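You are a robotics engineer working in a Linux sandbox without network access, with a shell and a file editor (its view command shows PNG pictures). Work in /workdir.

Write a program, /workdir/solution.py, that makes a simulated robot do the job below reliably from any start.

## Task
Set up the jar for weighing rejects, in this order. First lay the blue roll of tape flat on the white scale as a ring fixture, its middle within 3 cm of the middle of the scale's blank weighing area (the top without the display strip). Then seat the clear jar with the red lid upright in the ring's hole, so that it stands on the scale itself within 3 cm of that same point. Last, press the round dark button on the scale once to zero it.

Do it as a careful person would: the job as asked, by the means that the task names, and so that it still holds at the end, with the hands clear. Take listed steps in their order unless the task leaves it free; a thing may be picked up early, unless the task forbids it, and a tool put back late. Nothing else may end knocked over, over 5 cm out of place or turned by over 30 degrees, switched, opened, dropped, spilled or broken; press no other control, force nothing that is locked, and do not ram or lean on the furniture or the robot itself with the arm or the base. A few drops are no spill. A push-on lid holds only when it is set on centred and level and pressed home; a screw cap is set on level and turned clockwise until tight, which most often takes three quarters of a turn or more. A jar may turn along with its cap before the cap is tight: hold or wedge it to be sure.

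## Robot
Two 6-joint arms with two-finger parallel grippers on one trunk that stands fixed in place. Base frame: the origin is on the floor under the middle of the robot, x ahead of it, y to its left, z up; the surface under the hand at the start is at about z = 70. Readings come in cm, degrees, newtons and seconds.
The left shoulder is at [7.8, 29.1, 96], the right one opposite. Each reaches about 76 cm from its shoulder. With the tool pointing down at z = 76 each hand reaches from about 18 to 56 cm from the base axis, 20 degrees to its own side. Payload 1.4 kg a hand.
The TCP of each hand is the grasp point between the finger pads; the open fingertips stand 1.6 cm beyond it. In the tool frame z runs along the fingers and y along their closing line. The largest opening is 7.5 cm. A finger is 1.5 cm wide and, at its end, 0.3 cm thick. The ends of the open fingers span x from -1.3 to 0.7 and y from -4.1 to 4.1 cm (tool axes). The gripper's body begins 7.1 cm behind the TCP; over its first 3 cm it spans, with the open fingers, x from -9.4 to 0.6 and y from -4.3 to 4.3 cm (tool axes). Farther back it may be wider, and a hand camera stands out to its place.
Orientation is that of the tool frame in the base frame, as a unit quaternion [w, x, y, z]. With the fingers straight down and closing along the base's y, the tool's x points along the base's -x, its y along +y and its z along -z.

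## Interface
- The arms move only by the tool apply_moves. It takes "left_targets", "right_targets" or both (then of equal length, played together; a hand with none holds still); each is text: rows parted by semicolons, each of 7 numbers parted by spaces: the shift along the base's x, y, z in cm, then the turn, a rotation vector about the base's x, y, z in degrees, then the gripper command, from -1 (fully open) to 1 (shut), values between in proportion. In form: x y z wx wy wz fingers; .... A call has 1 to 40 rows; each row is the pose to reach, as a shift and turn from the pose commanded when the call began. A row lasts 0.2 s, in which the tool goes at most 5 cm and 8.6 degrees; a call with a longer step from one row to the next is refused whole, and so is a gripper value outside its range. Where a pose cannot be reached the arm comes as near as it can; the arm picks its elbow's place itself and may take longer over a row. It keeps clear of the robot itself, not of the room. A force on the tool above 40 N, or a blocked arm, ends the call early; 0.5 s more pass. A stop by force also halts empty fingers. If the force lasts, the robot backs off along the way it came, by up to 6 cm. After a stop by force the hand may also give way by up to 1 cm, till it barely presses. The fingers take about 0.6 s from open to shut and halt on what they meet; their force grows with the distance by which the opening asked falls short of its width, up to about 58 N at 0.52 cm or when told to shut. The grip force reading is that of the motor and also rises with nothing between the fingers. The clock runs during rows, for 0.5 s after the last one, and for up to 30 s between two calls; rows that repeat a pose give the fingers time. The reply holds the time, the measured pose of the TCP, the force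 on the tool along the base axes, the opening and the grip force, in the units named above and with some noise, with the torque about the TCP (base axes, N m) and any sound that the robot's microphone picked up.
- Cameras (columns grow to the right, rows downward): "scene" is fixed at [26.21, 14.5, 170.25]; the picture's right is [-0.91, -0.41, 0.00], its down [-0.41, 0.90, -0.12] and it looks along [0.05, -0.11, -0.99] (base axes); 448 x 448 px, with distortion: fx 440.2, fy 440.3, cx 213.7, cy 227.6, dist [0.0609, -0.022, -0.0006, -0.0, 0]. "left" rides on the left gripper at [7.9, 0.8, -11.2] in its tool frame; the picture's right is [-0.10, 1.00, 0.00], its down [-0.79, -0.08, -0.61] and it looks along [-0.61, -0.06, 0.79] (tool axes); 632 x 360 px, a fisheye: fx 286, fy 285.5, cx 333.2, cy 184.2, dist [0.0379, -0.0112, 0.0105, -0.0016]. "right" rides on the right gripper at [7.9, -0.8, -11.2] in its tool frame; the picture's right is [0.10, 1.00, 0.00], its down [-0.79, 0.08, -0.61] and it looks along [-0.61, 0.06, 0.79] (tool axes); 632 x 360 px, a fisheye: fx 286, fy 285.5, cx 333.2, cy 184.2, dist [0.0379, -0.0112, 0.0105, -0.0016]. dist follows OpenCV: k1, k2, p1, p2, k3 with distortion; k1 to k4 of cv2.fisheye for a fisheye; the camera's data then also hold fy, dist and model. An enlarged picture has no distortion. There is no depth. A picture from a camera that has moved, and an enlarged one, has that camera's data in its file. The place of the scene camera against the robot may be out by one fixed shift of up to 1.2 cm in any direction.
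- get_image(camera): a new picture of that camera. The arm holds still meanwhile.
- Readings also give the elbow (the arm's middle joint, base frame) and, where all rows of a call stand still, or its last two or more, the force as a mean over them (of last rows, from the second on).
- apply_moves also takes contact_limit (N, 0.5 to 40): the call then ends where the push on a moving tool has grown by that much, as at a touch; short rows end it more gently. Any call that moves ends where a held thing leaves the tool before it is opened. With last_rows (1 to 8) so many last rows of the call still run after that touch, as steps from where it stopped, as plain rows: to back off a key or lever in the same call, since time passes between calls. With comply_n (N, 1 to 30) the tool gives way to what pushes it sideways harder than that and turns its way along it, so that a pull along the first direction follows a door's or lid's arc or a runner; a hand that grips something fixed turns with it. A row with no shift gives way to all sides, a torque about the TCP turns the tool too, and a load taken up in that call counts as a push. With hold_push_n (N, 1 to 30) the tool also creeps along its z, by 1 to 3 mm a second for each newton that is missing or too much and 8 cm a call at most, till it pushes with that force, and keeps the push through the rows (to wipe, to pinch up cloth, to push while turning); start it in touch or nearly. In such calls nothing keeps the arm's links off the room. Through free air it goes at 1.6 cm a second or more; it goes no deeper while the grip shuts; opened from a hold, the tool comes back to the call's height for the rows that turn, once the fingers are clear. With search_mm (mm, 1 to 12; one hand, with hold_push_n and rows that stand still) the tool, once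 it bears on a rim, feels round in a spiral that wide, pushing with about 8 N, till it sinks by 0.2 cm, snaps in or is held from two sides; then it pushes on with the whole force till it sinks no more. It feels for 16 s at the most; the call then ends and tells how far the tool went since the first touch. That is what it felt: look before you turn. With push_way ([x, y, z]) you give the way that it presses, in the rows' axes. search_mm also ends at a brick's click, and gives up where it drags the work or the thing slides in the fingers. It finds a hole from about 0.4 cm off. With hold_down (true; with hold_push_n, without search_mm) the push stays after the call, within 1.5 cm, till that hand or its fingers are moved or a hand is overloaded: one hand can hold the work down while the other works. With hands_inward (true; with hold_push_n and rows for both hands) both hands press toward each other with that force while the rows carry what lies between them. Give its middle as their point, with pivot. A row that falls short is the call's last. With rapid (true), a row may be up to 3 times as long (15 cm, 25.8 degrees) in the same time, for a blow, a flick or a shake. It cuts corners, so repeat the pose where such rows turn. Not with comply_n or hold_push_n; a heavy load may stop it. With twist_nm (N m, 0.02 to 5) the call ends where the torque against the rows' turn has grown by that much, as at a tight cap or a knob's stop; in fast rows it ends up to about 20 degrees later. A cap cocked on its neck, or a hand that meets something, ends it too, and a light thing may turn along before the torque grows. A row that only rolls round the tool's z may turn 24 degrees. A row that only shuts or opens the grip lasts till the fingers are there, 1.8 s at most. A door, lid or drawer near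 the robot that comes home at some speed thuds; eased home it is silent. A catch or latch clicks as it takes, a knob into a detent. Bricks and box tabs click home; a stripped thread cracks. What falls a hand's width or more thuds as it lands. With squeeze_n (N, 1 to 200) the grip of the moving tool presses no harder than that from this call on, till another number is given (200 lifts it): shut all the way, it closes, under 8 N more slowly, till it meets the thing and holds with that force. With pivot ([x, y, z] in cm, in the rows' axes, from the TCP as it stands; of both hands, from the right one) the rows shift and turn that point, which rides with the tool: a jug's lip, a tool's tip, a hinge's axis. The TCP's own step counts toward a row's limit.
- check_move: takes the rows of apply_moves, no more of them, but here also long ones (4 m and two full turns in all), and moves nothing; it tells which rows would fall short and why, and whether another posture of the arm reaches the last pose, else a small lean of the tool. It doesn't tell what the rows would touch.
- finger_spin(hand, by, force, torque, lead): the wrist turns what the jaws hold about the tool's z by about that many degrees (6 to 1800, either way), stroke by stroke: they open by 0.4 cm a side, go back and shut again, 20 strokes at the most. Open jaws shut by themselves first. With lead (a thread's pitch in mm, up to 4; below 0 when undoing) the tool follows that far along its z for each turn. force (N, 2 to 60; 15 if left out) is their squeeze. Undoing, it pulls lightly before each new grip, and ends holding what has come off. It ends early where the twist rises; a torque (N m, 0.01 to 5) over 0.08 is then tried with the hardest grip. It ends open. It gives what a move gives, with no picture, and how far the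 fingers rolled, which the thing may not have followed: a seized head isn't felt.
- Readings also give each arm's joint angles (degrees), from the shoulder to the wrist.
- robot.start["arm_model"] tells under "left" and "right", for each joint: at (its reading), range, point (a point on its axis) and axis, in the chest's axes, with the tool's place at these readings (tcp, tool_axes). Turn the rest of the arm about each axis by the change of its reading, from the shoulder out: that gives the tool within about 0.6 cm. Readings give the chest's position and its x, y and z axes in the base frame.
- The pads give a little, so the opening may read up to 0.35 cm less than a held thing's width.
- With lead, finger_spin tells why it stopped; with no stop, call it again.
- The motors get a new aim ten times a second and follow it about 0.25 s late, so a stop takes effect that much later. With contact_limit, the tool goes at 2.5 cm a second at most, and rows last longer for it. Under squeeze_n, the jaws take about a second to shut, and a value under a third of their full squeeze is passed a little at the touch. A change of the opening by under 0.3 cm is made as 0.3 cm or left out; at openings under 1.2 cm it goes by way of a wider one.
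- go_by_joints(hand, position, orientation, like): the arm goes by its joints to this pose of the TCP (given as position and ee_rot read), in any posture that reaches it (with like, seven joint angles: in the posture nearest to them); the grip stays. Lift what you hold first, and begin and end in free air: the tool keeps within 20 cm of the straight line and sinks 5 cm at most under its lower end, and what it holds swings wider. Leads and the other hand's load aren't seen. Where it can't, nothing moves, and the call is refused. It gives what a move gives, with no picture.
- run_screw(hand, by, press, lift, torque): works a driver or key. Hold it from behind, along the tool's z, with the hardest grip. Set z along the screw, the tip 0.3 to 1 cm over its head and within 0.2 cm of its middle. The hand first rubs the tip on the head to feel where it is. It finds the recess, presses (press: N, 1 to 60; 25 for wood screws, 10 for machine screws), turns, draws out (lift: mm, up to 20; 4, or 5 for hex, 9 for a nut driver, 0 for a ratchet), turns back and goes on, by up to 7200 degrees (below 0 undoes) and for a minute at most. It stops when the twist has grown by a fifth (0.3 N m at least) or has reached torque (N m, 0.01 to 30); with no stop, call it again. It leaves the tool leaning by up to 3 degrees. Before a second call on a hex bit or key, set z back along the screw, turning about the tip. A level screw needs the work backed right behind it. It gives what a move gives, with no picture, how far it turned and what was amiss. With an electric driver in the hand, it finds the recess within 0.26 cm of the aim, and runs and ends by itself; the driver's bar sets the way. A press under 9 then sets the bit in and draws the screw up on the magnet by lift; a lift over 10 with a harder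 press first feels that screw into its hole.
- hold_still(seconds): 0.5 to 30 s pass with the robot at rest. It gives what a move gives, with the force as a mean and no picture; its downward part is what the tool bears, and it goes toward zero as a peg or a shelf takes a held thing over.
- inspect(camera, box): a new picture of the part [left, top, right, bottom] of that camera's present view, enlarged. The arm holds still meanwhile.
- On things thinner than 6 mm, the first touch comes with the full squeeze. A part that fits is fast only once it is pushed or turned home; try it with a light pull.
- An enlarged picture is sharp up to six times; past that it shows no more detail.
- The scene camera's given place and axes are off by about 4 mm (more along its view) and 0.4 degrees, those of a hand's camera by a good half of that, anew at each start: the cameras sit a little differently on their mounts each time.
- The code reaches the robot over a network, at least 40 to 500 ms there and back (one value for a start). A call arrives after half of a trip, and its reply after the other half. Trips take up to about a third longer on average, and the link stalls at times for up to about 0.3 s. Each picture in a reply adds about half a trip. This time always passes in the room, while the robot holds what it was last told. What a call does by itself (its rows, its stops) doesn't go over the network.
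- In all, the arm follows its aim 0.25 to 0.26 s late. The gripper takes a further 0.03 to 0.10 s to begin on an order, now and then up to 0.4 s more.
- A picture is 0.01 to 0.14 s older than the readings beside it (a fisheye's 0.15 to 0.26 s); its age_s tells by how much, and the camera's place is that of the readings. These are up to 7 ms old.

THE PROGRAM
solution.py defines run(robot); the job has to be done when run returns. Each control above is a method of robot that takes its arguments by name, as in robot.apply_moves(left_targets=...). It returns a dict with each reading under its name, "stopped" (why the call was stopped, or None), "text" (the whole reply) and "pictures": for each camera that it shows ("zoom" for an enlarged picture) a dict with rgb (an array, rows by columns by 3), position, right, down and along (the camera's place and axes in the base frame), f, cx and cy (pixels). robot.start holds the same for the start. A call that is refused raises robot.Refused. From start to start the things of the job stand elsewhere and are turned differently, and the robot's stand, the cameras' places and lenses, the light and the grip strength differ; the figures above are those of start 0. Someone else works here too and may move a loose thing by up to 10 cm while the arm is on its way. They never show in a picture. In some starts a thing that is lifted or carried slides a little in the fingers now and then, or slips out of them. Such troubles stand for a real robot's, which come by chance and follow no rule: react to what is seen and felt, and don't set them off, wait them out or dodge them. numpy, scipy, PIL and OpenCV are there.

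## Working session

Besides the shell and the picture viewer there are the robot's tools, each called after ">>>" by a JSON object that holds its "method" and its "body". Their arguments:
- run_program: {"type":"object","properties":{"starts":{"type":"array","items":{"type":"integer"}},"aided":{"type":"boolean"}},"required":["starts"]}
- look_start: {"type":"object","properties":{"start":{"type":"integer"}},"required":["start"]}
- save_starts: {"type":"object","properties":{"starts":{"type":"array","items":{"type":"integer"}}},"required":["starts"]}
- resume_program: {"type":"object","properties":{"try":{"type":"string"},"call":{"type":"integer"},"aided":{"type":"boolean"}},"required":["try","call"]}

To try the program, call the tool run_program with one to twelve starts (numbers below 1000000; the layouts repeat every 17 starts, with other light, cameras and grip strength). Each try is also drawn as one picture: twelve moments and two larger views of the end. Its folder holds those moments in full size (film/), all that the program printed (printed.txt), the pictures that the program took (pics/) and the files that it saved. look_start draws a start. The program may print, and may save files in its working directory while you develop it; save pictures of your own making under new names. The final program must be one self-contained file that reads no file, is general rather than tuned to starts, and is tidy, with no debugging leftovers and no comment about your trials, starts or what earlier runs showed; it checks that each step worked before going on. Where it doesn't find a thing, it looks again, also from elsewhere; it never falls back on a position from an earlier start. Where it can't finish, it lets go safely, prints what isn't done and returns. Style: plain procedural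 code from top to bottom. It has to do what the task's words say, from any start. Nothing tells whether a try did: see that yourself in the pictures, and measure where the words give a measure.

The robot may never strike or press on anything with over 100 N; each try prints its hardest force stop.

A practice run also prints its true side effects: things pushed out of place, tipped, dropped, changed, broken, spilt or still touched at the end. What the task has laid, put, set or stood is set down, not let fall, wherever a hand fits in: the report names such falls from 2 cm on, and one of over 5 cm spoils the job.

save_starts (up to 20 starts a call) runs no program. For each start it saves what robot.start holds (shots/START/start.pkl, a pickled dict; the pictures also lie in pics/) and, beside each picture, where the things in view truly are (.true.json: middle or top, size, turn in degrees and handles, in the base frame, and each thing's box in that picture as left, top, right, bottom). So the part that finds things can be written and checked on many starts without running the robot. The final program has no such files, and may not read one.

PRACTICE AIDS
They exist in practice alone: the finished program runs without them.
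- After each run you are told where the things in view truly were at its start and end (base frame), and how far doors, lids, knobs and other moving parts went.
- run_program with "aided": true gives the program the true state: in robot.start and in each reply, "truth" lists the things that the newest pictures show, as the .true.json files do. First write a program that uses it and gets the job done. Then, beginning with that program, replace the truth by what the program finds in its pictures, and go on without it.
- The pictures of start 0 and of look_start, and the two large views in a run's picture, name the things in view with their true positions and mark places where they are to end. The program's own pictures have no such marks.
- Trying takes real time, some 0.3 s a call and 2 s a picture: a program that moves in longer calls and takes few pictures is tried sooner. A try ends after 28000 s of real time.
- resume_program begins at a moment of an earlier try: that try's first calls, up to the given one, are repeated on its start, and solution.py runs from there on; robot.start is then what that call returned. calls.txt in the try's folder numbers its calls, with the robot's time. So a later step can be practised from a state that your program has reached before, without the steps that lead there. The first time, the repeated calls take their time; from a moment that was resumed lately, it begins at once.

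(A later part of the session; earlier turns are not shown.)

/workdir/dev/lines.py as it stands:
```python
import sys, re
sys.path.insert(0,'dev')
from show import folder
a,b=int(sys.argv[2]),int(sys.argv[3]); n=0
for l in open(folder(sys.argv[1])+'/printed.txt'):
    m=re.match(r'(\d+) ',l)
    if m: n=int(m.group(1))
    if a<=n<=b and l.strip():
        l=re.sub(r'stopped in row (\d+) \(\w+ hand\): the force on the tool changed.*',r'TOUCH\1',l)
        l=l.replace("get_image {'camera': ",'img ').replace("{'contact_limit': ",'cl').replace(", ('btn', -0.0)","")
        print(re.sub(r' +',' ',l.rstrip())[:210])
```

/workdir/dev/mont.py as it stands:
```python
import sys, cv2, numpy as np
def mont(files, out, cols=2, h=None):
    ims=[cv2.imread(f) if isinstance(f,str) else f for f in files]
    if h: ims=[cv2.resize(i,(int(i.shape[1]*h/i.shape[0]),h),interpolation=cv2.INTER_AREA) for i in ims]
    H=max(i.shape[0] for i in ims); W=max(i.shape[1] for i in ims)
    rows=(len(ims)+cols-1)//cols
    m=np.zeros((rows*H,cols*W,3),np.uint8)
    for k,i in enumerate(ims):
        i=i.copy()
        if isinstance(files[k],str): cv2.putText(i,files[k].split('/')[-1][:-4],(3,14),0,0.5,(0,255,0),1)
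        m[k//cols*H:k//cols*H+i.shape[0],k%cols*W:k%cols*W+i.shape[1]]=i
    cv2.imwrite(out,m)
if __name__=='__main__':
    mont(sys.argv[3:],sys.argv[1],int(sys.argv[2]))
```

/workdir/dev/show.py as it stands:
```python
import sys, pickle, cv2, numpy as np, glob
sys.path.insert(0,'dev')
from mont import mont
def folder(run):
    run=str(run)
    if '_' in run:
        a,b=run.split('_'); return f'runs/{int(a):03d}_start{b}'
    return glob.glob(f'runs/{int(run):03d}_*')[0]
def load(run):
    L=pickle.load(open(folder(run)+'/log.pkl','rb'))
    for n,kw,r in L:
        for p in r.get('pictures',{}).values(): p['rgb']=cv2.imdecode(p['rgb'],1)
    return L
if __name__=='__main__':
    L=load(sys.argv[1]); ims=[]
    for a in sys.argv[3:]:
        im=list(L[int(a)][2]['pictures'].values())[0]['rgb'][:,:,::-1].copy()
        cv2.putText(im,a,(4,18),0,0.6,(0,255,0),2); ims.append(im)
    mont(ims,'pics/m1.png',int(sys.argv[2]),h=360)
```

>>> {"method": "run_program", "body": {"starts": [41,42,43,44,45,46,47,48,49,50,36,38], "aided": true}}

```text
start 41: the program ran to its end; ended at 119 s after 105 calls; force stops 0; side effects: none; picture: runs/017_start41/film.png
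truly, at the start (base frame, cm): masking tape middle [32.3, -19.2, 71.2], turned -111.0 degrees; kitchen scale pan top [41.8, 2.0, 71.8], turned -90.0 degrees; reject jar middle [39.7, 16.5, 74.4], turned 105.0 degrees; kitchen scale tare button middle [31.4, -3.5, 71.9], slid to -0.0 (shut 0.0, open 0.2); jar lid middle [39.7, 16.5, 78.4], turned 105.0 degrees; kitchen scale middle [40.0, 2.0, 70.9], turned -90.0 degrees; rubber stamp middle [58.0, 22.0, 73.4], turned -95.0 degrees; desk lamp middle [62.5, 31.6, 92.8], turned 20.0 degrees; green parts tray middle [61.5, -31.0, 71.7], turned 84.0 degrees
truly, at the end (base frame, cm): masking tape middle [41.5, 2.1, 73.0], turned -96.0 degrees; kitchen scale pan top [41.8, 2.0, 71.8], turned -90.0 degrees; reject jar middle [41.5, 1.8, 76.2], turned 89.0 degrees; kitchen scale tare button middle [31.4, -3.5, 71.9], slid to -0.0 (shut 0.0, open 0.2); desk lamp middle [62.5, 31.6, 92.8], turned 20.0 degrees; jar lid middle [41.5, 1.8, 80.2], turned 89.0 degrees; rubber stamp middle [58.0, 22.0, 73.4], turned -95.0 degrees; green parts tray middle [61.5, -31.0, 71.7], turned 84.0 degrees; kitchen scale middle [40.0, 2.0, 70.9], turned -90.0 degrees; desk lamp switch middle [64.4, 39.9, 72.2], slid to -0.0 (shut 0.0, open 0.2); white parts tray middle [60.5, -50.0, 71.5], turned 93.0 degrees
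truly, parts that move: kitchen scale tare button slides from 0 (shut) to 2 (open) mm: -0 at the start, -0 to 2 on the way, -0 at the end; desk lamp switch slides from 0 (shut) to 2 (open) mm: -0 at the start, -0 to -0 on the way, -0 at the end; cord lock button slides from 0 (shut) to 3 (open) mm: -0 at the start, -0 to -0 on the way, -0 at the end

start 42: the program ran to its end; ended at 105 s after 109 calls; force stops 0; side effects: none; picture: runs/017_start42/film.png
truly, at the start (base frame, cm): masking tape middle [35.4, -17.0, 71.2], turned -87.0 degrees; kitchen scale pan top [41.8, 7.0, 71.8], turned -90.0 degrees; reject jar middle [36.7, 26.2, 74.4], turned -6.0 degrees; kitchen scale tare button middle [31.4, 1.5, 71.9], slid to -0.0 (shut 0.0, open 0.2); jar lid middle [36.7, 26.2, 78.4], turned -6.0 degrees; kitchen scale middle [40.0, 7.0, 70.9], turned -90.0 degrees; rubber stamp middle [58.0, 27.0, 73.4], turned -95.0 degrees; desk lamp middle [62.5, 36.6, 92.8], turned 20.0 degrees; green parts tray middle [61.5, -26.0, 71.7], turned 84.0 degrees; cord lock button middle [70.1, -11.2, 70.8], slid to -0.0 (shut 0.0, open 0.3); finished cord lock middle [70.9, -7.2, 70.8], turned -132.0 degrees
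truly, at the end (base frame, cm): masking tape middle [41.9, 8.3, 73.0], turned -107.0 degrees; kitchen scale pan top [41.8, 7.0, 71.8], turned -90.0 degrees; reject jar middle [41.9, 8.2, 76.2], turned -36.0 degrees; kitchen scale tare button middle [31.4, 1.5, 71.9], slid to -0.0 (shut 0.0, open 0.2); jar lid middle [41.9, 8.2, 80.2], turned -36.0 degrees; desk lamp middle [62.5, 36.6, 92.8], turned 20.0 degrees; rubber stamp middle [58.0, 27.0, 73.4], turned -95.0 degrees; kitchen scale middle [40.0, 7.0, 70.9], turned -90.0 degrees; green parts tray middle [61.5, -26.0, 71.7], turned 84.0 degrees; white parts tray middle [60.5, -45.0, 71.5], turned 93.0 degrees; desk lamp switch middle [64.4, 44.9, 72.2], slid to -0.0 (shut 0.0, open 0.2)
truly, parts that move: kitchen scale tare button slides from 0 (shut) to 2 (open) mm: -0 at the start, -0 to 2 on the way, -0 at the end; cord lock button slides from 0 (shut) to 3 (open) mm: -0 at the start, -0 to -0 on the way, -0 at the end; desk lamp switch slides from 0 (shut) to 2 (open) mm: -0 at the start, -0 to -0 on the way, -0 at the end

start 43: the program ran to its end; ended at 129 s after 115 calls; force stops 0; side effects: none; picture: runs/017_start43/film.png
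truly, at the start (base frame, cm): masking tape middle [35.1, -26.8, 71.2], turned -96.0 degrees; kitchen scale pan top [46.8, 7.0, 71.8], turned -90.0 degrees; reject jar middle [34.8, 36.5, 74.4], turned -115.0 degrees; kitchen scale tare button middle [36.4, 1.5, 71.9], slid to -0.0 (shut 0.0, open 0.2); jar lid middle [34.8, 36.5, 78.4], turned -115.0 degrees; kitchen scale middle [45.0, 7.0, 70.9], turned -90.0 degrees; rubber stamp middle [63.0, 27.0, 73.4], turned -95.0 degrees
truly, at the end (base frame, cm): masking tape middle [46.7, 7.2, 73.0], turned -142.0 degrees; kitchen scale pan top [46.8, 7.0, 71.8], turned -90.0 degrees; reject jar middle [46.7, 7.1, 76.2], turned -160.0 degrees; kitchen scale tare button middle [36.4, 1.5, 71.9], slid to -0.0 (shut 0.0, open 0.2); jar lid middle [46.7, 7.1, 80.2], turned -160.0 degrees; kitchen scale middle [45.0, 7.0, 70.9], turned -90.0 degrees; desk lamp middle [67.5, 36.6, 92.8], turned 20.0 degrees; rubber stamp middle [63.0, 27.0, 73.4], turned -95.0 degrees; green parts tray middle [66.5, -26.0, 71.7], turned 84.0 degrees; white parts tray middle [65.5, -45.0, 71.5], turned 93.0 degrees
truly, parts that move: kitchen scale tare button slides from 0 (shut) to 2 (open) mm: -0 at the start, -0 to 2 on the way, -0 at the end; cord lock button slides from 0 (shut) to 3 (open) mm: -0 at the start, -0 to -0 on the way, -0 at the end; desk lamp switch slides from 0 (shut) to 2 (open) mm: -0 at the start, -0 to -0 on the way, -0 at the end

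start 44: the program ran to its end; ended at 136 s after 122 calls; force stops 0; side effects: none; picture: runs/017_start44/film.png
truly, at the start (base frame, cm): masking tape middle [37.1, -16.9, 71.2], turned 134.0 degrees; kitchen scale pan top [46.8, 2.0, 71.8], turned -90.0 degrees; reject jar middle [40.7, 31.6, 74.4], turned -15.0 degrees; kitchen scale tare button middle [36.4, -3.5, 71.9], slid to -0.0 (shut 0.0, open 0.2); jar lid middle [40.7, 31.6, 78.4], turned -15.0 degrees; kitchen scale middle [45.0, 2.0, 70.9], turned -90.0 degrees; rubber stamp middle [63.0, 22.0, 73.4], turned -95.0 degrees; desk lamp middle [67.5, 31.6, 92.8], turned 20.0 degrees
truly, at the end (base frame, cm): masking tape middle [47.1, 2.3, 73.0], turned 164.0 degrees; kitchen scale pan top [46.8, 2.0, 71.8], turned -90.0 degrees; reject jar middle [47.6, 1.8, 76.2], turned -48.0 degrees; kitchen scale tare button middle [36.4, -3.5, 71.9], slid to -0.0 (shut 0.0, open 0.2); jar lid middle [47.6, 1.8, 80.2], turned -48.0 degrees; desk lamp middle [67.5, 31.6, 92.8], turned 20.0 degrees; rubber stamp middle [63.0, 22.0, 73.4], turned -95.0 degrees; kitchen scale middle [45.0, 2.0, 70.9], turned -90.0 degrees; green parts tray middle [66.5, -31.0, 71.7], turned 84.0 degrees
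truly, parts that move: kitchen scale tare button slides from 0 (shut) to 2 (open) mm: -0 at the start, -0 to 2 on the way, -0 at the end; cord lock button slides from 0 (shut) to 3 (open) mm: -0 at the start, -0 to -0 on the way, -0 at the end; desk lamp switch slides from 0 (shut) to 2 (open) mm: -0 at the start, -0 to -0 on the way, -0 at the end

start 45: the program ran to its end; ended at 116 s after 110 calls; force stops 0; side effects: none; picture: runs/017_start45/film.png
truly, at the start (base frame, cm): masking tape middle [39.1, -35.3, 71.2], turned -3.0 degrees; kitchen scale pan top [36.8, -3.0, 71.8], turned -90.0 degrees; reject jar middle [35.2, 15.1, 74.4], turned 133.0 degrees; kitchen scale tare button middle [26.4, -8.5, 71.9], slid to -0.0 (shut 0.0, open 0.2); jar lid middle [35.2, 15.1, 78.4], turned 133.0 degrees; kitchen scale middle [35.0, -3.0, 70.9], turned -90.0 degrees; rubber stamp middle [53.0, 17.0, 73.4], turned -95.0 degrees; desk lamp middle [57.5, 26.6, 92.8], turned 20.0 degrees; index card middle [69.0, 18.0, 70.0], turned -88.0 degrees; desk lamp switch middle [59.4, 34.9, 72.2], slid to -0.0 (shut 0.0, open 0.2)
truly, at the end (base frame, cm): masking tape middle [36.5, -2.9, 73.0], turned 42.0 degrees; kitchen scale pan top [36.8, -3.0, 71.8], turned -90.0 degrees; reject jar middle [36.4, -3.0, 76.2], turned 117.0 degrees; kitchen scale tare button middle [26.4, -8.5, 71.9], slid to -0.0 (shut 0.0, open 0.2); desk lamp middle [57.5, 26.6, 92.8], turned 20.0 degrees; jar lid middle [36.4, -3.0, 80.2], turned 117.0 degrees; rubber stamp middle [53.0, 17.0, 73.4], turned -95.0 degrees; green parts tray middle [56.5, -36.0, 71.7], turned 84.0 degrees; desk lamp switch middle [59.4, 34.9, 72.2], slid to -0.0 (shut 0.0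, open 0.2); kitchen scale middle [35.0, -3.0, 70.9], turned -90.0 degrees; white parts tray middle [55.5, -55.0, 71.5], turned 93.0 degrees; finished cord lock middle [65.8, -24.9, 70.8], turned -167.0 degrees; finished cord lock middle [65.7, -21.0, 70.8], turned 109.0 degrees; finished cord lock middle [65.9, -17.2, 70.8], turned -132.0 degrees
truly, parts that move: kitchen scale tare button slides from 0 (shut) to 2 (open) mm: -0 at the start, -0 to 2 on the way, -0 at the end; desk lamp switch slides from 0 (shut) to 2 (open) mm: -0 at the start, -0 to -0 on the way, -0 at the end; cord lock button slides from 0 (shut) to 3 (open) mm: -0 at the start, -0 to -0 on the way, -0 at the end

start 46: the program ran to its end; ended at 112 s after 111 calls; force stops 0; side effects: none; picture: runs/017_start46/film.png
truly, at the start (base frame, cm): masking tape middle [47.2, -27.7, 71.2], turned 170.0 degrees; kitchen scale pan top [41.8, 2.0, 71.8], turned -90.0 degrees; reject jar middle [35.4, 34.2, 74.4], turned -4.0 degrees; kitchen scale tare button middle [31.4, -3.5, 71.9], slid to -0.0 (shut 0.0, open 0.2); kitchen scale middle [40.0, 2.0, 70.9], turned -90.0 degrees; jar lid middle [35.4, 34.2, 78.4], turned -4.0 degrees; green parts tray middle [61.5, -31.0, 71.7], turned 84.0 degrees; finished cord lock middle [70.9, -12.2, 70.8], turned -132.0 degrees; finished cord lock middle [70.7, -16.0, 70.8], turned 109.0 degrees; cord lock button middle [71.3, -12.7, 70.8], slid to -0.0 (shut 0.0, open 0.3); rubber stamp middle [58.0, 22.0, 73.4], turned -95.0 degrees; finished cord lock middle [70.8, -19.9, 70.8], turned -167.0 degrees; blue parts tray middle [73.0, -16.0, 71.7], turned 94.0 degrees; desk lamp middle [62.5, 31.6, 92.8], turned 20.0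 degrees; finished cord lock middle [75.1, -12.2, 70.8], turned -84.0 degrees; finished cord lock middle [75.0, -15.9, 70.8], turned 21.0 degrees
truly, at the end (base frame, cm): masking tape middle [42.0, 2.4, 73.0], turned -161.0 degrees; kitchen scale pan top [41.8, 2.0, 71.8], turned -90.0 degrees; reject jar middle [41.8, 2.6, 76.2], turned -64.0 degrees; kitchen scale tare button middle [31.4, -3.5, 71.9], slid to -0.0 (shut 0.0, open 0.2); desk lamp middle [62.5, 31.6, 92.8], turned 20.0 degrees; jar lid middle [41.8, 2.6, 80.2], turned -64.0 degrees; rubber stamp middle [58.0, 22.0, 73.4], turned -95.0 degrees; green parts tray middle [61.5, -31.0, 71.7], turned 84.0 degrees; kitchen scale middle [40.0, 2.0, 70.9], turned -90.0 degrees; desk lamp switch middle [64.4, 39.9, 72.2], slid to -0.0 (shut 0.0, open 0.2); white parts tray middle [60.5, -50.0, 71.5], turned 93.0 degrees
truly, parts that move: kitchen scale tare button slides from 0 (shut) to 2 (open) mm: -0 at the start, -0 to 2 on the way, -0 at the end; cord lock button slides from 0 (shut) to 3 (open) mm: -0 at the start, -0 to -0 on the way, -0 at the end; desk lamp switch slides from 0 (shut) to 2 (open) mm: -0 at the start, -0 to -0 on the way, -0 at the end

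start 47: the program ran to its end; ended at 151 s after 114 calls; force stops 0; side effects: none; picture: runs/017_start47/film.png
truly, at the start (base frame, cm): masking tape middle [45.8, -17.5, 71.2], turned 90.0 degrees; kitchen scale pan top [41.8, 7.0, 71.8], turned -90.0 degrees; reject jar middle [39.1, 40.5, 74.4], turned 157.0 degrees; kitchen scale tare button middle [31.4, 1.5, 71.9], slid to -0.0 (shut 0.0, open 0.2); jar lid middle [39.1, 40.5, 78.4], turned 157.0 degrees; kitchen scale middle [40.0, 7.0, 70.9], turned -90.0 degrees; rubber stamp middle [58.0, 27.0, 73.4], turned -95.0 degrees; white parts tray middle [60.5, -45.0, 71.5], turned 93.0 degrees; desk lamp middle [62.5, 36.6, 92.8], turned 20.0 degrees; green parts tray middle [61.5, -26.0, 71.7], turned 84.0 degrees; cord lock plunger middle [70.9, -43.2, 70.2], turned -62.0 degrees; cord lock plunger middle [71.9, -45.2, 70.2], turned -36.0 degrees; cord lock plunger middle [71.7, -41.3, 70.2], turned 41.0 degrees; cord lock plunger middle [72.6, -47.4, 70.2], turned -176.0 degrees; cord lock housing middle [72.8, -42.9, 70.4], turned 104.0 degrees; desk lamp switch middle [64.4, 45.0, 72.2], slid to -0.0 (shut 0.0, open 0.2)
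truly, at the end (base frame, cm): masking tape middle [41.9, 6.8, 73.0], turned 75.0 degrees; kitchen scale pan top [41.8, 7.0, 71.8], turned -90.0 degrees; reject jar middle [41.8, 6.5, 76.2], turned 112.0 degrees; kitchen scale tare button middle [31.4, 1.5, 71.9], slid to -0.0 (shut 0.0, open 0.2); jar lid middle [41.8, 6.5, 80.2], turned 112.0 degrees; desk lamp middle [62.5, 36.6, 92.8], turned 20.0 degrees; kitchen scale middle [40.0, 7.0, 70.9], turned -90.0 degrees; rubber stamp middle [58.0, 27.0, 73.4], turned -95.0 degrees; green parts tray middle [61.5, -26.0, 71.7], turned 84.0 degrees; white parts tray middle [60.5, -45.0, 71.5], turned 93.0 degrees; desk lamp switch middle [64.4, 45.0, 72.2], slid to -0.0 (shut 0.0, open 0.2)
truly, parts that move: kitchen scale tare button slides from 0 (shut) to 2 (open) mm: -0 at the start, -0 to 2 on the way, -0 at the end; desk lamp switch slides from 0 (shut) to 2 (open) mm: -0 at the start, -0 to -0 on the way, -0 at the end

start 48: the program ran to its end; ended at 116 s after 115 calls; force stops 0; side effects: none; picture: runs/017_start48/film.png
truly, at the start (base frame, cm): masking tape middle [39.2, -24.5, 71.2], turned 127.0 degrees; kitchen scale pan top [41.8, 7.0, 71.8], turned -90.0 degrees; reject jar middle [43.2, 35.2, 74.4], turned 100.0 degrees; kitchen scale tare button middle [31.4, 1.5, 71.9], slid to -0.0 (shut 0.0, open 0.2); jar lid middle [43.2, 35.2, 78.4], turned 100.0 degrees; kitchen scale middle [40.0, 7.0, 70.9], turned -90.0 degrees; rubber stamp middle [58.0, 27.0, 73.4], turned -95.0 degrees; desk lamp middle [62.5, 36.6, 92.8], turned 20.0 degrees; desk lamp switch middle [64.4, 45.0, 72.2], slid to -0.0 (shut 0.0, open 0.2)
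truly, at the end (base frame, cm): masking tape middle [41.7, 7.5, 73.0], turned 125.0 degrees; kitchen scale pan top [41.8, 7.0, 71.8], turned -90.0 degrees; reject jar middle [42.1, 7.3, 76.2], turned 54.0 degrees; kitchen scale tare button middle [31.4, 1.5, 71.9], slid to -0.0 (shut 0.0, open 0.2); jar lid middle [42.1, 7.3, 80.2], turned 54.0 degrees; desk lamp middle [62.5, 36.6, 92.8], turned 20.0 degrees; rubber stamp middle [58.0, 27.0, 73.4], turned -95.0 degrees; kitchen scale middle [40.0, 7.0, 70.9], turned -90.0 degrees; green parts tray middle [61.5, -26.0, 71.7], turned 84.0 degrees; white parts tray middle [60.5, -45.0, 71.5], turned 93.0 degrees; desk lamp switch middle [64.4, 45.0, 72.2], slid to -0.0 (shut 0.0, open 0.2)
truly, parts that move: kitchen scale tare button slides from 0 (shut) to 2 (open) mm: -0 at the start, -0 to 2 on the way, -0 at the end; desk lamp switch slides from 0 (shut) to 2 (open) mm: -0 at the start, -0 to -0 on the way, -0 at the end; cord lock button slides from 0 (shut) to 3 (open) mm: -0 at the start, -0 to -0 on the way, -0 at the end

start 49: the program ran to its end; ended at 170 s after 155 calls; force stops 0; side effects: none; picture: runs/017_start49/film.png
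truly, at the start (base frame, cm): masking tape middle [31.0, -30.3, 71.2], turned -98.0 degrees; kitchen scale pan top [41.8, -3.0, 71.8], turned -90.0 degrees; reject jar middle [27.1, 22.2, 74.4], turned 151.0 degrees; kitchen scale tare button middle [31.4, -8.5, 71.9], slid to -0.0 (shut 0.0, open 0.2); jar lid middle [27.1, 22.2, 78.4], turned 151.0 degrees; kitchen scale middle [40.0, -3.0, 70.9], turned -90.0 degrees; rubber stamp middle [58.0, 17.0, 73.4], turned -95.0 degrees; desk lamp middle [62.5, 26.6, 92.8], turned 20.0 degrees
truly, at the end (base frame, cm): masking tape middle [42.0, -2.7, 73.0], turned -51.0 degrees; kitchen scale pan top [41.8, -3.0, 71.8], turned -90.0 degrees; reject jar middle [42.0, -3.0, 76.2], turned 83.0 degrees; kitchen scale tare button middle [31.4, -8.5, 71.9], slid to -0.0 (shut 0.0, open 0.2); desk lamp middle [62.5, 26.6, 92.8], turned 20.0 degrees; jar lid middle [42.0, -3.0, 80.2], turned 83.0 degrees; rubber stamp middle [58.0, 17.0, 73.4], turned -95.0 degrees; kitchen scale middle [40.0, -3.0, 70.9], turned -90.0 degrees; green parts tray middle [61.5, -36.0, 71.7], turned 84.0 degrees; desk lamp switch middle [64.4, 34.9, 72.2], slid to -0.0 (shut 0.0, open 0.2); white parts tray middle [60.5, -55.0, 71.5], turned 93.0 degrees
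truly, parts that move: kitchen scale tare button slides from 0 (shut) to 2 (open) mm: -0 at the start, -0 to 2 on the way, -0 at the end; desk lamp switch slides from 0 (shut) to 2 (open) mm: -0 at the start, -0 to -0 on the way, -0 at the end; cord lock button slides from 0 (shut) to 3 (open) mm: -0 at the start, -0 to -0 on the way, -0 at the end

start 50: the program ran to its end; ended at 313 s after 206 calls; force stops 0; side effects: none; picture: runs/017_start50/film.png
truly, at the start (base frame, cm): masking tape middle [32.2, -29.0, 71.2], turned -48.0 degrees; kitchen scale pan top [41.8, 2.0, 71.8], turned -90.0 degrees; reject jar middle [31.8, 18.5, 74.4], turned -78.0 degrees; kitchen scale tare button middle [31.4, -3.5, 71.9], slid to -0.0 (shut 0.0, open 0.2); jar lid middle [31.8, 18.5, 78.4], turned -78.0 degrees; kitchen scale middle [40.0, 2.0, 70.9], turned -90.0 degrees; rubber stamp middle [58.0, 22.0, 73.4], turned -95.0 degrees; desk lamp middle [62.5, 31.6, 92.8], turned 20.0 degrees
truly, at the end (base frame, cm): masking tape middle [41.9, 2.3, 73.0], turned 25.0 degrees; kitchen scale pan top [41.8, 2.0, 71.8], turned -90.0 degrees; reject jar middle [41.9, 2.4, 76.2], turned -90.0 degrees; kitchen scale tare button middle [31.4, -3.5, 71.9], slid to -0.0 (shut 0.0, open 0.2); desk lamp middle [62.5, 31.6, 92.8], turned 20.0 degrees; jar lid middle [41.9, 2.4, 80.2], turned -90.0 degrees; rubber stamp middle [58.0, 22.0, 73.4], turned -95.0 degrees; green parts tray middle [61.5, -31.0, 71.7], turned 84.0 degrees; kitchen scale middle [40.0, 2.0, 70.9], turned -90.0 degrees; white parts tray middle [60.5, -50.0, 71.5], turned 93.0 degrees; desk lamp switch middle [64.4, 39.9, 72.2], slid to -0.0 (shut 0.0, open 0.2)
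truly, parts that move: kitchen scale tare button slides from 0 (shut) to 2 (open) mm: -0 at the start, -0 to 2 on the way, -0 at the end; desk lamp switch slides from 0 (shut) to 2 (open) mm: -0 at the start, -0 to -0 on the way, -0 at the end; cord lock button slides from 0 (shut) to 3 (open) mm: -0 at the start, -0 to -0 on the way, -0 at the end

start 36: the program ran to its end; ended at 148 s after 140 calls; force stops 0; side effects: none; picture: runs/017_start36/film.png
truly, at the start (base frame, cm): masking tape middle [33.0, -21.9, 71.2], turned 0.0 degrees; kitchen scale pan top [41.8, 2.0, 71.8], turned -90.0 degrees; reject jar middle [32.8, 30.2, 74.4], turned -146.0 degrees; kitchen scale tare button middle [31.4, -3.5, 71.9], slid to -0.0 (shut 0.0, open 0.2); jar lid middle [32.8, 30.2, 78.4], turned -146.0 degrees; kitchen scale middle [40.0, 2.0, 70.9], turned -90.0 degrees; rubber stamp middle [58.0, 22.0, 73.4], turned -95.0 degrees; green parts tray middle [61.5, -31.0, 71.7], turned 84.0 degrees; desk lamp middle [62.5, 31.6, 92.8], turned 20.0 degrees
truly, at the end (base frame, cm): masking tape middle [41.8, 2.2, 73.0], turned 45.0 degrees; kitchen scale pan top [41.8, 2.0, 71.8], turned -90.0 degrees; reject jar middle [41.5, 2.1, 76.2], turned -175.0 degrees; kitchen scale tare button middle [31.4, -3.5, 71.9], slid to -0.0 (shut 0.0, open 0.2); desk lamp middle [62.5, 31.6, 92.8], turned 20.0 degrees; jar lid middle [41.5, 2.1, 80.2], turned -175.0 degrees; rubber stamp middle [58.0, 22.0, 73.4], turned -95.0 degrees; green parts tray middle [61.5, -31.0, 71.7], turned 84.0 degrees; kitchen scale middle [40.0, 2.0, 70.9], turned -90.0 degrees; desk lamp switch middle [64.4, 39.9, 72.2], slid to -0.0 (shut 0.0, open 0.2); white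 parts tray middle [60.5, -50.0, 71.5], turned 93.0 degrees
truly, parts that move: kitchen scale tare button slides from 0 (shut) to 2 (open) mm: -0 at the start, -0 to 2 on the way, -0 at the end; desk lamp switch slides from 0 (shut) to 2 (open) mm: -0 at the start, -0 to -0 on the way, -0 at the end; cord lock button slides from 0 (shut) to 3 (open) mm: -0 at the start, -0 to -0 on the way, -0 at the end

start 38: the program ran to its end; ended at 112 s after 104 calls; force stops 0; side effects: pick jar tipped; pick jar was dropped, not set down; picture: runs/017_start38/film.png
truly, at the start (base frame, cm): masking tape middle [35.0, -25.9, 71.2], turned 148.0 degrees; kitchen scale pan top [46.8, 2.0, 71.8], turned -90.0 degrees; reject jar middle [33.3, 26.7, 74.4], turned -70.0 degrees; kitchen scale tare button middle [36.4, -3.5, 71.9], slid to -0.0 (shut 0.0, open 0.2); jar lid middle [33.3, 26.7, 78.4], turned -71.0 degrees; kitchen scale middle [45.0, 2.0, 70.9], turned -90.0 degrees; rubber stamp middle [63.0, 22.0, 73.4], turned -95.0 degrees; desk lamp middle [67.5, 31.6, 92.8], turned 20.0 degrees; green parts tray middle [66.5, -31.0, 71.7], turned 84.0 degrees; cord lock button middle [75.1, -16.2, 70.8], slid to -0.0 (shut 0.0, open 0.3)
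truly, at the end (base frame, cm): masking tape middle [46.9, 2.3, 73.0], turned -165.0 degrees; kitchen scale pan top [46.8, 2.0, 71.8], turned -90.0 degrees; reject jar middle [24.5, -70.6, 3.2], turned -92.0 degrees; kitchen scale tare button middle [36.4, -3.5, 71.9], slid to -0.0 (shut 0.0, open 0.2); kitchen scale middle [45.0, 2.0, 70.9], turned -90.0 degrees; rubber stamp middle [63.0, 22.0, 73.4], turned -95.0 degrees; desk lamp middle [67.5, 31.6, 92.8], turned 20.0 degrees; green parts tray middle [66.5, -31.0, 71.7], turned 84.0 degrees
truly, parts that move: kitchen scale tare button slides from 0 (shut) to 2 (open) mm: -0 at the start, -0 to -0 on the way, -0 at the end; cord lock button slides from 0 (shut) to 3 (open) mm: -0 at the start, -0 to -0 on the way, -0 at the end; desk lamp switch slides from 0 (shut) to 2 (open) mm: -0 at the start, -0 to -0 on the way, -0 at the end
```

```bash
cd /workdir; python dev/summ.py 17 | cut -c1-520
```

```text
017_start36 141 calls 146s 0.2@73.0 0.3@76.2 d0.3 Done. 8 MOVED tape [ 1.7 -5.9  0.1] tilt 0 | 9 MOVED tape [ 0.4 -1.6 -0.1] tilt 0 | 10 MOVED tape [ 0.5 -1.9  0. ] tilt 0 | 28 STOP the held thing left the tool;  | 28 let tape [ 1.2  5.2 -2.2] tilt 0 | 128 click
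017_start38 105 calls 111s 0.3@73.0 75.9@3.2 d76.3 Not done: could not find the jar; the scale is not zeroed. 21 let tape [-0.2  0.  -1. ] tilt 0 | 59 let tape [ 0.   0.  -0.6] tilt 0 | 77 held  jar tilt 6 | 79 held  jar tilt 8 | 87 STOP the held thing left the tool;  | 87 let  jar [-9.2  3.4 -5.5] tilt 99 | 88 MOVED  jar [  0.1  15.5 -70. ] tilt 96 | 88 thud | 89 MOVED  jar [ -2.7 -28.3  -0.2] tilt 90 | 90 MOVED  jar [ -2.7 -23.4   0. ] tilt 90 | 91 MOVED  jar [ -2.7 -32.8   0. ] tilt 90 | 92 MOVED  jar [-0.1 -1. 
017_start41 106 calls 115s 0.3@73.0 0.4@76.2 d0.3 Done. 93 click
017_start42 110 calls 103s 1.3@73.0 1.2@76.2 d0.1 Done. 97 click
017_start43 116 calls 125s 0.2@73.0 0.1@76.2 d0.1 Done. 103 click
017_start44 123 calls 133s 0.4@73.0 0.8@76.2 d0.7 Done. 8 MOVED tape [ 0.7 -6.2  0.1] tilt 0 | 81 held  jar tilt 4 | 94 let  jar [ 0.4 -0.2 -0.1] tilt 0 | 110 click
017_start45 111 calls 113s 0.3@73.0 0.4@76.2 d0.1 Done. 27 held tape tilt 4 | 98 click
017_start46 112 calls 110s 0.4@73.0 0.6@76.2 d0.3 Done. 29 held tape tilt 4 | 38 let tape [ 0.   0.  -0.6] tilt 0 | 99 click
017_start47 115 calls 145s 0.2@73.0 0.5@76.2 d0.3 Done. 102 click
017_start48 116 calls 114s 0.5@73.0 0.4@76.2 d0.4 Done. 103 click
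017_start49 156 calls 167s 0.4@73.0 0.2@76.2 d0.3 Done. 27 held tape tilt 4 | 29 held tape tilt 7 | 64 STOP the held thing left the tool;  | 64 let  jar [ 0.8 -2.2 -3.7] tilt 0 | 85 STOP the held thing left the tool;  | 85 let  jar [ 1.5 -1.8 -2.5] tilt 2 | 143 click
017_start50 207 calls 306s 0.3@73.0 0.4@76.2 d0.1 Done. 18 STOP the held thing left the tool;  | 18 let tape [-0.6  0.  -0.1] tilt 0 | 28 MOVED tape [ 1.3 -5.2  0. ] tilt 0 | 29 MOVED tape [ 0.8 -3.6  0. ] tilt 0 | 56 STOP the held thing left the tool;  | 56 let tape [ 0.7  2.6 -3.3] tilt 0 | 115 STOP the held thing left the tool;  | 115 let  jar [ 2.  -2.  -2.8] tilt 0 | 135 STOP the held thing left the tool;  | 135 let  jar [-0.6  0.4  0. ] tilt 0 | 194 click
```

```bash
cd /workdir; python dev/lines.py 17_38 66 89 | grep -v "weak\|scene\|lying" | cut -c1-190; python dev/lines.py 17_42 14 42 | grep -v "weak\|scene\|lying" | cut -c1-190
```

```text
66 t71.2 l 4 by [ 2.39 -5.85 -6.26 -0.14 -8.86 -15.34 -1. ] -> [33.56 26.11 89.07] F [0.0, 0.3, 1.7] op 7.5 0.1
67 img 'left'} [('tape', [46.9, 2.4, 73.0], 0), (' jar', [33.3, 26.7, 74.4], 0)]
 * left [-1.71 -0.61 0. ] {'scale': (([44.63, 1.37, 69.9 ]), -0.9, 0.58), 'ring': (([46.54, 1.79, 71.7 ]), 0, 0.5), 'jar': (([33.33, 26.68, 69.9 ]), 0, 0.91)}
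68 t72.8 l 3 by [-0.51 0.64 -5.02 0.67 0.15 -0.21 -1. ] -> [33.02 26.53 84.01] F [0.4, -0.7, 2.3] op 7.5 0.0
69 img 'left'} [('tape', [46.9, 2.4, 73.0], 0), (' jar', [33.3, 26.7, 74.4], 0)]
 * left [-1.95 -0.56 0. ] {'scale': (([44.74, 1.49, 69.96]), -0.5, 0.45), 'ring': (([46.62, 1.91, 71.76]), 0, 0.34), 'jar': (([33.24, 26.82, 69.96]), 0, 0.93)}
70 t74.3 l 2 by [-0.06 0.37 -1.8 0.23 -0.19 0.42 -1. ] -> [32.94 26.94 82.15] F [-1.7, 0.1, 2.4] op 7.5 0.0
71 img 'left'} [('tape', [46.9, 2.4, 73.0], 0), (' jar', [33.3, 26.7, 74.4], 0)]
 * left [-2.22 -0.36 0. ] {'scale': (([44.67, 1.29, 69.99]), -0.6, 0.42), 'jar': (([33.16, 26.76, 69.99]), 0, 0.93)}
72 t75.6 l 2 by [-0.07 -0.11 -0.91 0.32 -0.16 -0.06 -1. ] -> [32.92 26.94 81.31] F [1.0, -0.9, 1.6] op 7.5 0.1
73 t77.7 l 7 by [-0.05 -0.11 -3.52 0.31 -0.16 0.06 -1. ] -> [32.93 26.89 77.71] F [0.7, 0.4, 2.5] op 7.5 0.0
74 t79.5 l 6 by [-0.06 -0.06 -2.77 -0.27 -0.09 0.12 -1. ] -> [32.94 26.8 74.93] F [0.2, 0.2, 1.6] op 7.5 0.0
 * before grip [ 0.07 -0.03 -0.01]
75 t81.7 l 4 by [ 0. 0. 0. 0. 0. 0. -0.52] {'squeeze_n': 15} -> [32.7 26.89 74.78] F [0.0, -0.5, 1.1] op 6.33 15.5
76 img 'left'} [('tape', [46.9, 2.4, 73.0], 0), (' jar', [33.3, 26.7, 74.4], 0)]
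 * held jar 4.98570019650053
77 t84.0 l 5 by [ 0. 0. 3.21 0. 0. 0. -0.52] -> [32.34 26.91 77.65] F [-0.5, 0.8, 0.7] op 6.09 10.3
78 img 'left'} [('tape', [46.9, 2.4, 73.0], 0), (' jar', [32.7, 26.8, 74.7], 6)]
 * held jar 4.98570019650053
79 t86.0 l 6 by [ 2.74 -4.14 0.34 -0.28 -1.2 -2.42 -0.52] -> [35.34 22.84 78.29] F [-2.0, 1.5, -0.1] op 6.09 10.8
80 img 'left'} [('tape', [46.9, 2.4, 73.0], 0), (' jar', [35.8, 22.7, 75.4], 8)]
 * held jar 4.98570019650053
81 t88.0 l 6 by [ 2.12 -4.2 -0.3 0.2 0.79 -2.65 -0.52] -> [37.41 18.63 78.06] F [-3.7, 1.9, 1.0] op 6.09 10.1
82 img 'left'} [('tape', [46.9, 2.4, 73.0], 0), (' jar', [37.8, 18.6, 75.2], 7)]
 * held jar 4.98570019650053
83 t90.2 l 7 by [ 2.43 -4.11 1.76 0.29 0.07 -2.25 -0.52] -> [39.86 14.48 79.85] F [-4.0, 1.8, 0.9] op 6.09 10.1
84 img 'left'} [('tape', [46.9, 2.4, 73.0], 0), (' jar', [40.2, 14.5, 76.9], 7)]
 * held jar 4.98570019650053
85 t92.3 l 7 by [ 2.36 -4.09 2.08 -0.1 -0.38 -2.79 -0.52] -> [42.27 10.43 81.89] F [-7.0, 5.0, 0.8] op 6.09 10.1
86 img 'left'} [('tape', [46.9, 2.4, 73.0], 0), (' jar', [42.7, 10.4, 78.9], 7)]
 * held jar 4.98570019650053
87 t93.9 l 6 by [ 2.33 -4.16 0.04 -0.13 0.06 -2.59 -0.52] -> [43.99 7.5 82.11] F [2.1, -1.0, 0.3] op 5.58 0.1 stopped in row 4 (left hand): the held thing left the tool; the commanded pose i
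88 t95.5 l 4 by [ 0. 0. 0. 0. 0. 0. -1.] -> [43.99 7.52 82.11] F [-0.2, -0.8, 0.3] op 7.5 0.1 [('heard', 'thud')]
89 t96.8 l 3 by [ 0. 0. 2. 0. 0. 0. -1.] -> [43.7 7.71 83.17] F [-0.1, -0.3, -2.4] op 7.5 0.0
14 t14.0 r 3 by [ 0.24 0.14 -0.9 0.35 -0.94 -0.16 -0.23] -> [ 36.29 -21.78 72.18] F [0.0, 0.7, 1.6] op 4.61 0.1
 * before grip [0.44 0.07 0.11]
15 t16.9 r 4 by [0. 0. 0. 0. 0. 0. 0.71] {'squeeze_n': 30} -> [ 36.21 -21.73 72.19] F [-0.5, -0.4, 2.6] op 1.84 28.4
16 img 'right'} [('tape', [35.9, -17.1, 71.3], 0), (' jar', [36.7, 26.2, 74.4], 0)]
 * held ring [-0.01 0. -1. ] [-0.68 4.59 2.23] 0.47
17 t18.9 r 5 by [0. 0. 3.06 0. 0. 0. 0.71] -> [ 35.74 -21.88 74.39] F [1.4, 1.2, -2.1] op 1.84 29.1
18 img 'right'} [('tape', [35.4, -17.2, 73.4], 1), (' jar', [36.7, 26.2, 74.4], 0)]
 * held ring [-0. -0. -1.] [-0.69 4.56 2.23] 0.52
19 t20.8 r 6 by [ 1.24 4.25 0.85 0.42 -1.08 -2.48 0.71] -> [ 37.21 -17.89 75.82] F [-3.3, -2.1, -0.2] op 1.84 29.3
20 img 'right'} [('tape', [37.2, -13.4, 74.9], 1), (' jar', [36.7, 26.2, 74.4], 0)]
 * held ring [-0. -0.01 -1. ] [-0.68 4.58 2.24] 0.53
21 t22.7 r 6 by [ 0.53 4.35 1.02 -0.14 0.66 -2.47 0.71] -> [ 37.89 -13.59 76.86] F [-0.6, -0.4, 0.0] op 1.84 28.6
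22 img 'right'} [('tape', [38.1, -9.2, 75.8], 0), (' jar', [36.7, 26.2, 74.4], 0)]
 * held ring [-0. 0. -1.] [-0.67 4.6 2.27] 0.52
23 t24.6 r 6 by [ 0.61 4.15 0.12 0.15 -0.24 -2.42 0.71] -> [38.32 -9.47 76.91] F [-3.4, -3.2, 0.1] op 1.84 29.5
24 img 'right'} [('tape', [38.8, -5.2, 75.8], 0), (' jar', [36.7, 26.2, 74.4], 0)]
 * held ring [-0. 0. -1.] [-0.71 4.55 2.27] 0.52
25 t26.6 r 6 by [ 0.95 4.13 0.07 0.15 -0.35 -2.74 0.71] -> [39.39 -5.36 77.04] F [-4.1, -3.6, -0.1] op 1.84 28.8
26 img 'right'} [('tape', [40.2, -1.2, 76.0], 0), (' jar', [36.7, 26.2, 74.4], 0)]
 * held ring [ 0. 0. -1.] [-0.7 4.52 2.26] 0.53
27 t28.5 r 6 by [ 0.65 4.11 -0.07 0.03 -0.2 -2.37 0.71] -> [40.02 -1.27 76.92] F [-4.9, -4.4, 0.2] op 1.84 28.7
28 img 'right'} [('tape', [41.1, 2.8, 75.8], 1), (' jar', [36.7, 26.2, 74.4], 0)]
 * held ring [ 0. 0. -1.] [-0.71 4.56 2.27] 0.56
29 t30.4 r 6 by [ 0.78 4.12 0.05 0.15 -0.15 -2.58 0.71] -> [40.74 2.77 76.96] F [-5.3, -5.9, -0.9] op 1.84 28.9
30 img 'right'} [('tape', [42.1, 6.8, 75.7], 1), (' jar', [36.7, 26.2, 74.4], 0)]
 * held ring [-0. -0. -1.] [-0.7 4.57 2.3 ] 0.56
31 img 'right'} [('tape', [42.1, 6.8, 75.7], 1), (' jar', [36.7, 26.2, 74.4], 0)]
 * held ring [-0. -0. -1.] [-0.7 4.57 2.29] 0.56
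 * right [ 1.68 -0.4 0. ] {}
32 t32.3 r 5 by [-6.95 0.07 0.07 -0.1 0.08 0.05 0.71] -> [33.47 2.59 76.05] F [3.7, 3.1, -2.9] op 1.84 28.9
33 img 'right'} [('tape', [34.7, 6.6, 74.7], 2), (' jar', [36.7, 26.2, 74.4], 0)]
 * held ring [-0. -0.01 -1. ] [-0.67 4.6 2.29] 0.55
 * right [ 1.7 -0.34 0. ] {'scale': (([39.35, 8.14, 70.25]), 6.0, 0.38)}
34 t34.1 r 5 by [ 7.01 1.15 1.32 0.67 -0.83 -0.05 0.71] -> [40.67 4.28 78.26] F [-9.6, -8.3, -0.6] op 1.84 29.3
35 t35.1 r 2 by [-0.19 -0.54 -2.09 -0.95 1.01 0.36 0.71] -> [40.57 3.8 76.53] F [-0.5, -0.1, -0.1] op 1.84 29.0
36 img 'right'} [('tape', [41.7, 8.0, 75.3], 1), (' jar', [36.7, 26.2, 74.4], 0)]
 * held ring [-0. -0. -1.] [-0.68 4.58 2.26] 0.58
37 t36.3 r 2 by [-0.09 -0.05 -1.29 -0.3 0.46 0.04 0.71] -> [40.35 3.61 75.08] F [-4.3, -4.1, 0.9] op 1.84 29.0
38 t37.2 r 2 by [ 0.13 0.14 -0.55 0.51 -0.57 -0.06 0.71] -> [40.69 3.9 74.63] F [1.7, 0.6, -0.2] op 1.84 29.4
 * down [0.21 0.15 0.3 ]
39 t38.2 r 2 by [ 0. 0. -0.6 0. 0. 0. 0.71] -> [40.74 3.98 74.31] F [1.5, 1.9, 0.9] op 1.84 29.2
40 t39.2 r 2 by [ 0. 0. -0.6 0. 0. 0. 0.71] -> [40.75 4.14 74.22] F [-1.2, 0.3, 1.1] op 1.84 29.1
41 t40.8 r 4 by [ 0. 0. 0. 0. 0. 0. -0.23] -> [40.64 4.06 73.82] F [-4.3, -3.7, 1.1] op 4.62 0.0
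42 t42.0 r 3 by [ 0. 0. 2. 0. 0. 0. -0.23] -> [40.26 3.61 74.38] F [-1.8, -1.9, -1.2] op 4.62 0.0
```

```bash
cd /workdir; python dev/show.py 17_38 2 76 78 86 80; python dev/lines.py 17_49 58 90 | grep -v "weak\|scene\|lying" | cut -c1-150 | grep -v "\* left\|\* right" | sed -n '1,22p;38,60p'
```

```text
58 t64.5 l 4 by [ 0. 0. 0. 0. 0. 0. -0.52] {'squeeze_n': 15} -> [26.64 22.13 74.91] F [-0.1, -0.1, 0.8] op 6.14 15.3
59 img 'left'} [('tape', [42.0, -2.7, 73.0], 0), (' jar', [27.1, 22.2, 74.4], 0)]
 * held jar 5.303148596940695
60 t66.4 l 5 by [ 0. 0. 3.39 0. 0. 0. -0.52] -> [26.28 22.18 77.88] F [0.2, 0.1, -2.8] op 6.14 15.4
61 img 'left'} [('tape', [42.0, -2.7, 73.0], 0), (' jar', [26.8, 22.3, 77.3], 0)]
 * held jar 5.253148596940697
62 t68.6 l 7 by [ 2.94 -4.13 0.42 -0.31 -0.74 -14.88 -0.52] -> [29.73 18.15 78.65] F [-2.7, 1.8, 0.5] op 6.14 15.2
63 img 'left'} [('tape', [42.0, -2.7, 73.0], 0), (' jar', [30.3, 18.2, 78.1], 1)]
 * held jar 5.253148596940697
64 t70.7 l 6 by [ 2.08 -4.19 -0.35 0.46 0.45 -15.88 -0.52] -> [31.28 15.13 78.46] F [-0.7, 0.0, -0.1] op 5.86 0.0 stopped in row 4 (left hand): the he
65 t72.3 l 4 by [ 0. 0. 0. 0. 0. 0. -1.] -> [31.28 15.14 78.46] F [1.4, 0.1, 0.6] op 7.46 0.1
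66 t73.6 l 3 by [ 0. 0. 2. 0. 0. 0. -1.] -> [30.84 15.44 79.94] F [-0.2, -0.6, -3.5] op 7.46 0.0
67 t75.2 l 5 by [ 0. 0. 6.06 0. 0. 0. -1. ] -> [31.02 15.29 86.05] F [1.2, -0.9, -2.8] op 7.46 0.1
68 t77.5 l 8 by [-0.02 16.71 8.95 -0.43 0.03 41.11 -1. ] -> [31.05 32.03 95.08] F [0.9, 0.3, -1.5] op 7.46 0.1
70 img 'left'} [('tape', [42.0, -2.7, 73.0], 0), (' jar', [31.1, 16.0, 74.4], 0)]
71 img 'right'} [('tape', [42.0, -2.7, 73.0], 0), (' jar', [31.1, 16.0, 74.4], 0)]
 * plan jar 11 left [0.5 0.87 0. ] [ 0.15 -0.09 -0.98] [30.94 16.27 74.86]
72 t81.1 l 7 by [ -0.11 -15.76 -6.22 -3.09 -9.36 -29.14 -1. ] -> [31.25 16.09 89.57] F [0.0, 0.0, 2.3] op 7.46 0.0
73 img 'left'} [('tape', [42.0, -2.7, 73.0], 0), (' jar', [31.1, 16.0, 74.4], 0)]
74 t82.7 l 3 by [-0.52 -0.2 -5.5 0.85 0.37 -0.49 -1. ] -> [30.61 15.7 84.18] F [-0.7, 1.6, 1.8] op 7.46 0.1
75 img 'left'} [('tape', [42.0, -2.7, 73.0], 0), (' jar', [31.1, 16.0, 74.4], 0)]
76 t84.2 l 2 by [ 0. 0.19 -1.94 0.44 0.14 0.31 -1. ] -> [30.52 15.9 82.17] F [-0.7, 0.1, 1.9] op 7.46 0.1
89 t102.4 l 7 by [-1.71 18.78 8.98 3.21 10.01 32.21 -1. ] -> [31.25 31.84 95.35] F [-0.3, 0.2, -2.2] op 7.49 0.1
```

View /workdir/pics/m1.png

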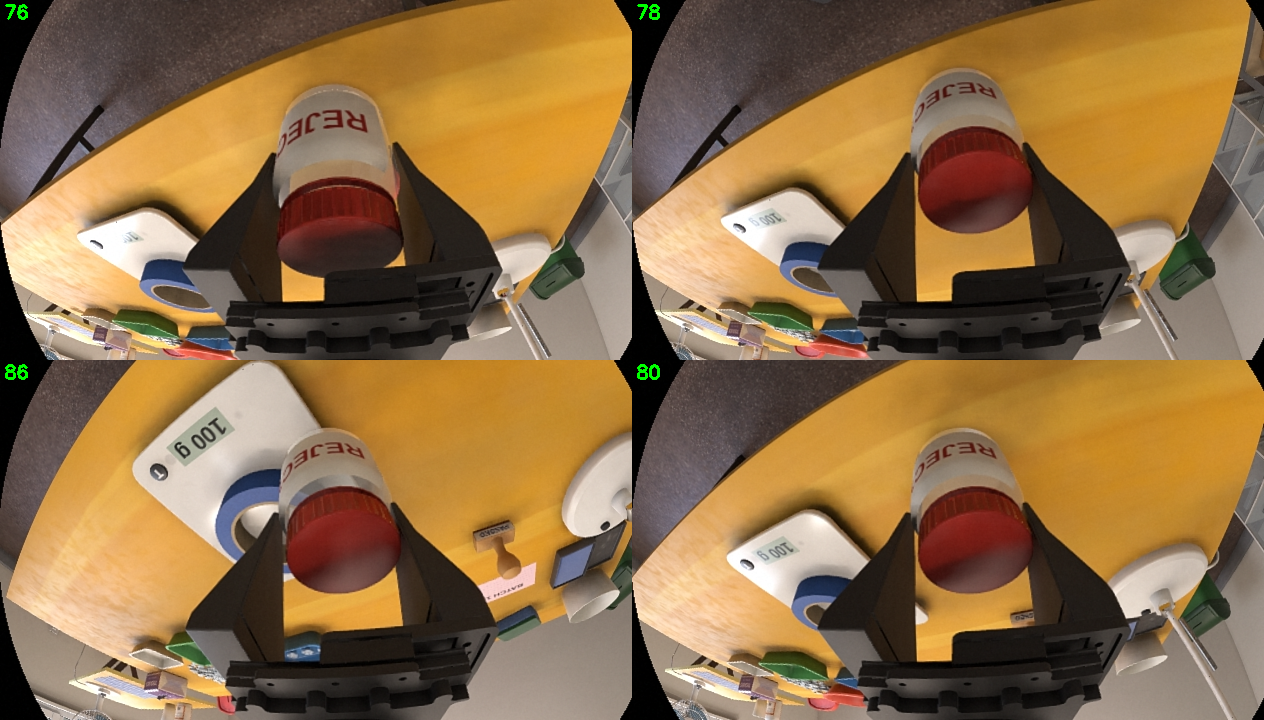

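```bash
cd /workdir; cat dev/t_held.py; python dev/lines.py 17_42 5 34 | grep "weak\|\* right" | cut -c1-200; grep -c "by \[ *-\?[67]\.[0-9]* *-\?0\.[0-9]* *-\?0\.[0-9]" runs/017*/printed.txt runs/015*/printed.txt | grep -v ":0"
```

```text
"""Offline: lid edge on the logged held-jar pictures."""
import sys; sys.path.insert(0,'dev'); sys.path.insert(0,'.')
from show import load
import solution as S, numpy as np
for run in sys.argv[1:]:
    L=load(run); rd=L[0][2]; out=[]; grip=None
    for i,(n,kw,r) in enumerate(L):
        if 'left_position' in r: rd=r
        if n=='get_image' and kw['camera']!='scene':
            h=kw['camera']
            if rd[h+'_opening']>5.5 and rd[h+'_gripper_force']>10:
                s={'reading':rd,'arms':L[0][2]['arm_model'],'tilt':{h:np.zeros(3)}}
                v={**S.make_view(r['pictures'][h]),'camera':h}
                here=S.tool(s,h)
                lean=round(np.degrees(np.arcsin(-here[2,0]))/10)*10 if grip is None else lean
                grip=S.pose([0,0,6.2],[0,180-abs(lean),0])@S.pose([0.3,0,0])
                t=[t for t in r['truth'] if t['name']=='reject jar'][0]
                out.append('%d: %.2f (%.1f)'%(i,6.2+S.lid_drop(v,here@np.linalg.inv(grip)),here[2,3]-t['centre'][2]+4.4))
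    print(run,lean,*out,sep='  ')
 * right [ 2. -0.51 0. ] {'scale': (([36.18, 7.3 , 70.04]), 6.1, 0.94), 'ring': (([ 34.08, -16.92, 70.04]), 0, 0.96)}
 * weak jar [32.8 26.3 70. ] [31.88 26.51 70.04] 0.34
 * right [ 1.73 -0.33 0. ] {'scale': (([37.37, 7.28, 70.03]), 6.1, 0.73), 'ring': (([ 35.29, -16.97, 70.03]), 0, 1.0)}
 * right [ 1.74 -0.42 0. ] {'scale': (([37.45, 6.95, 69.93]), 5.9, 0.76), 'ring': (([ 35.24, -17.22, 69.93]), 0, 0.8)}
 * weak jar [ 61.3 -27.4 70. ] [ 62.92 -28.01 69.97] 0.05
 * right [ 1.68 -0.4 0. ] {'scale': (([37.39, 6.98, 69.97]), 6.0, 0.64), 'ring': (([ 35.22, -17.15, 69.97]), 0, 0.66)}
 * weak scale [42. 8. 70.] [41.16 7.52 70.15] 0.02
 * right [ 1.68 -0.4 0. ] {}
 * right [ 1.7 -0.34 0. ] {'scale': (([39.35, 8.14, 70.25]), 6.0, 0.38)}
runs/017_start42/printed.txt:1
runs/017_start47/printed.txt:2
runs/017_start48/printed.txt:1
runs/015_start31/printed.txt:1
runs/015_start39/printed.txt:1
```

```bash
cd /workdir; python dev/show.py 17_42 2 31 33 24 20
```

```text
(no output)
```

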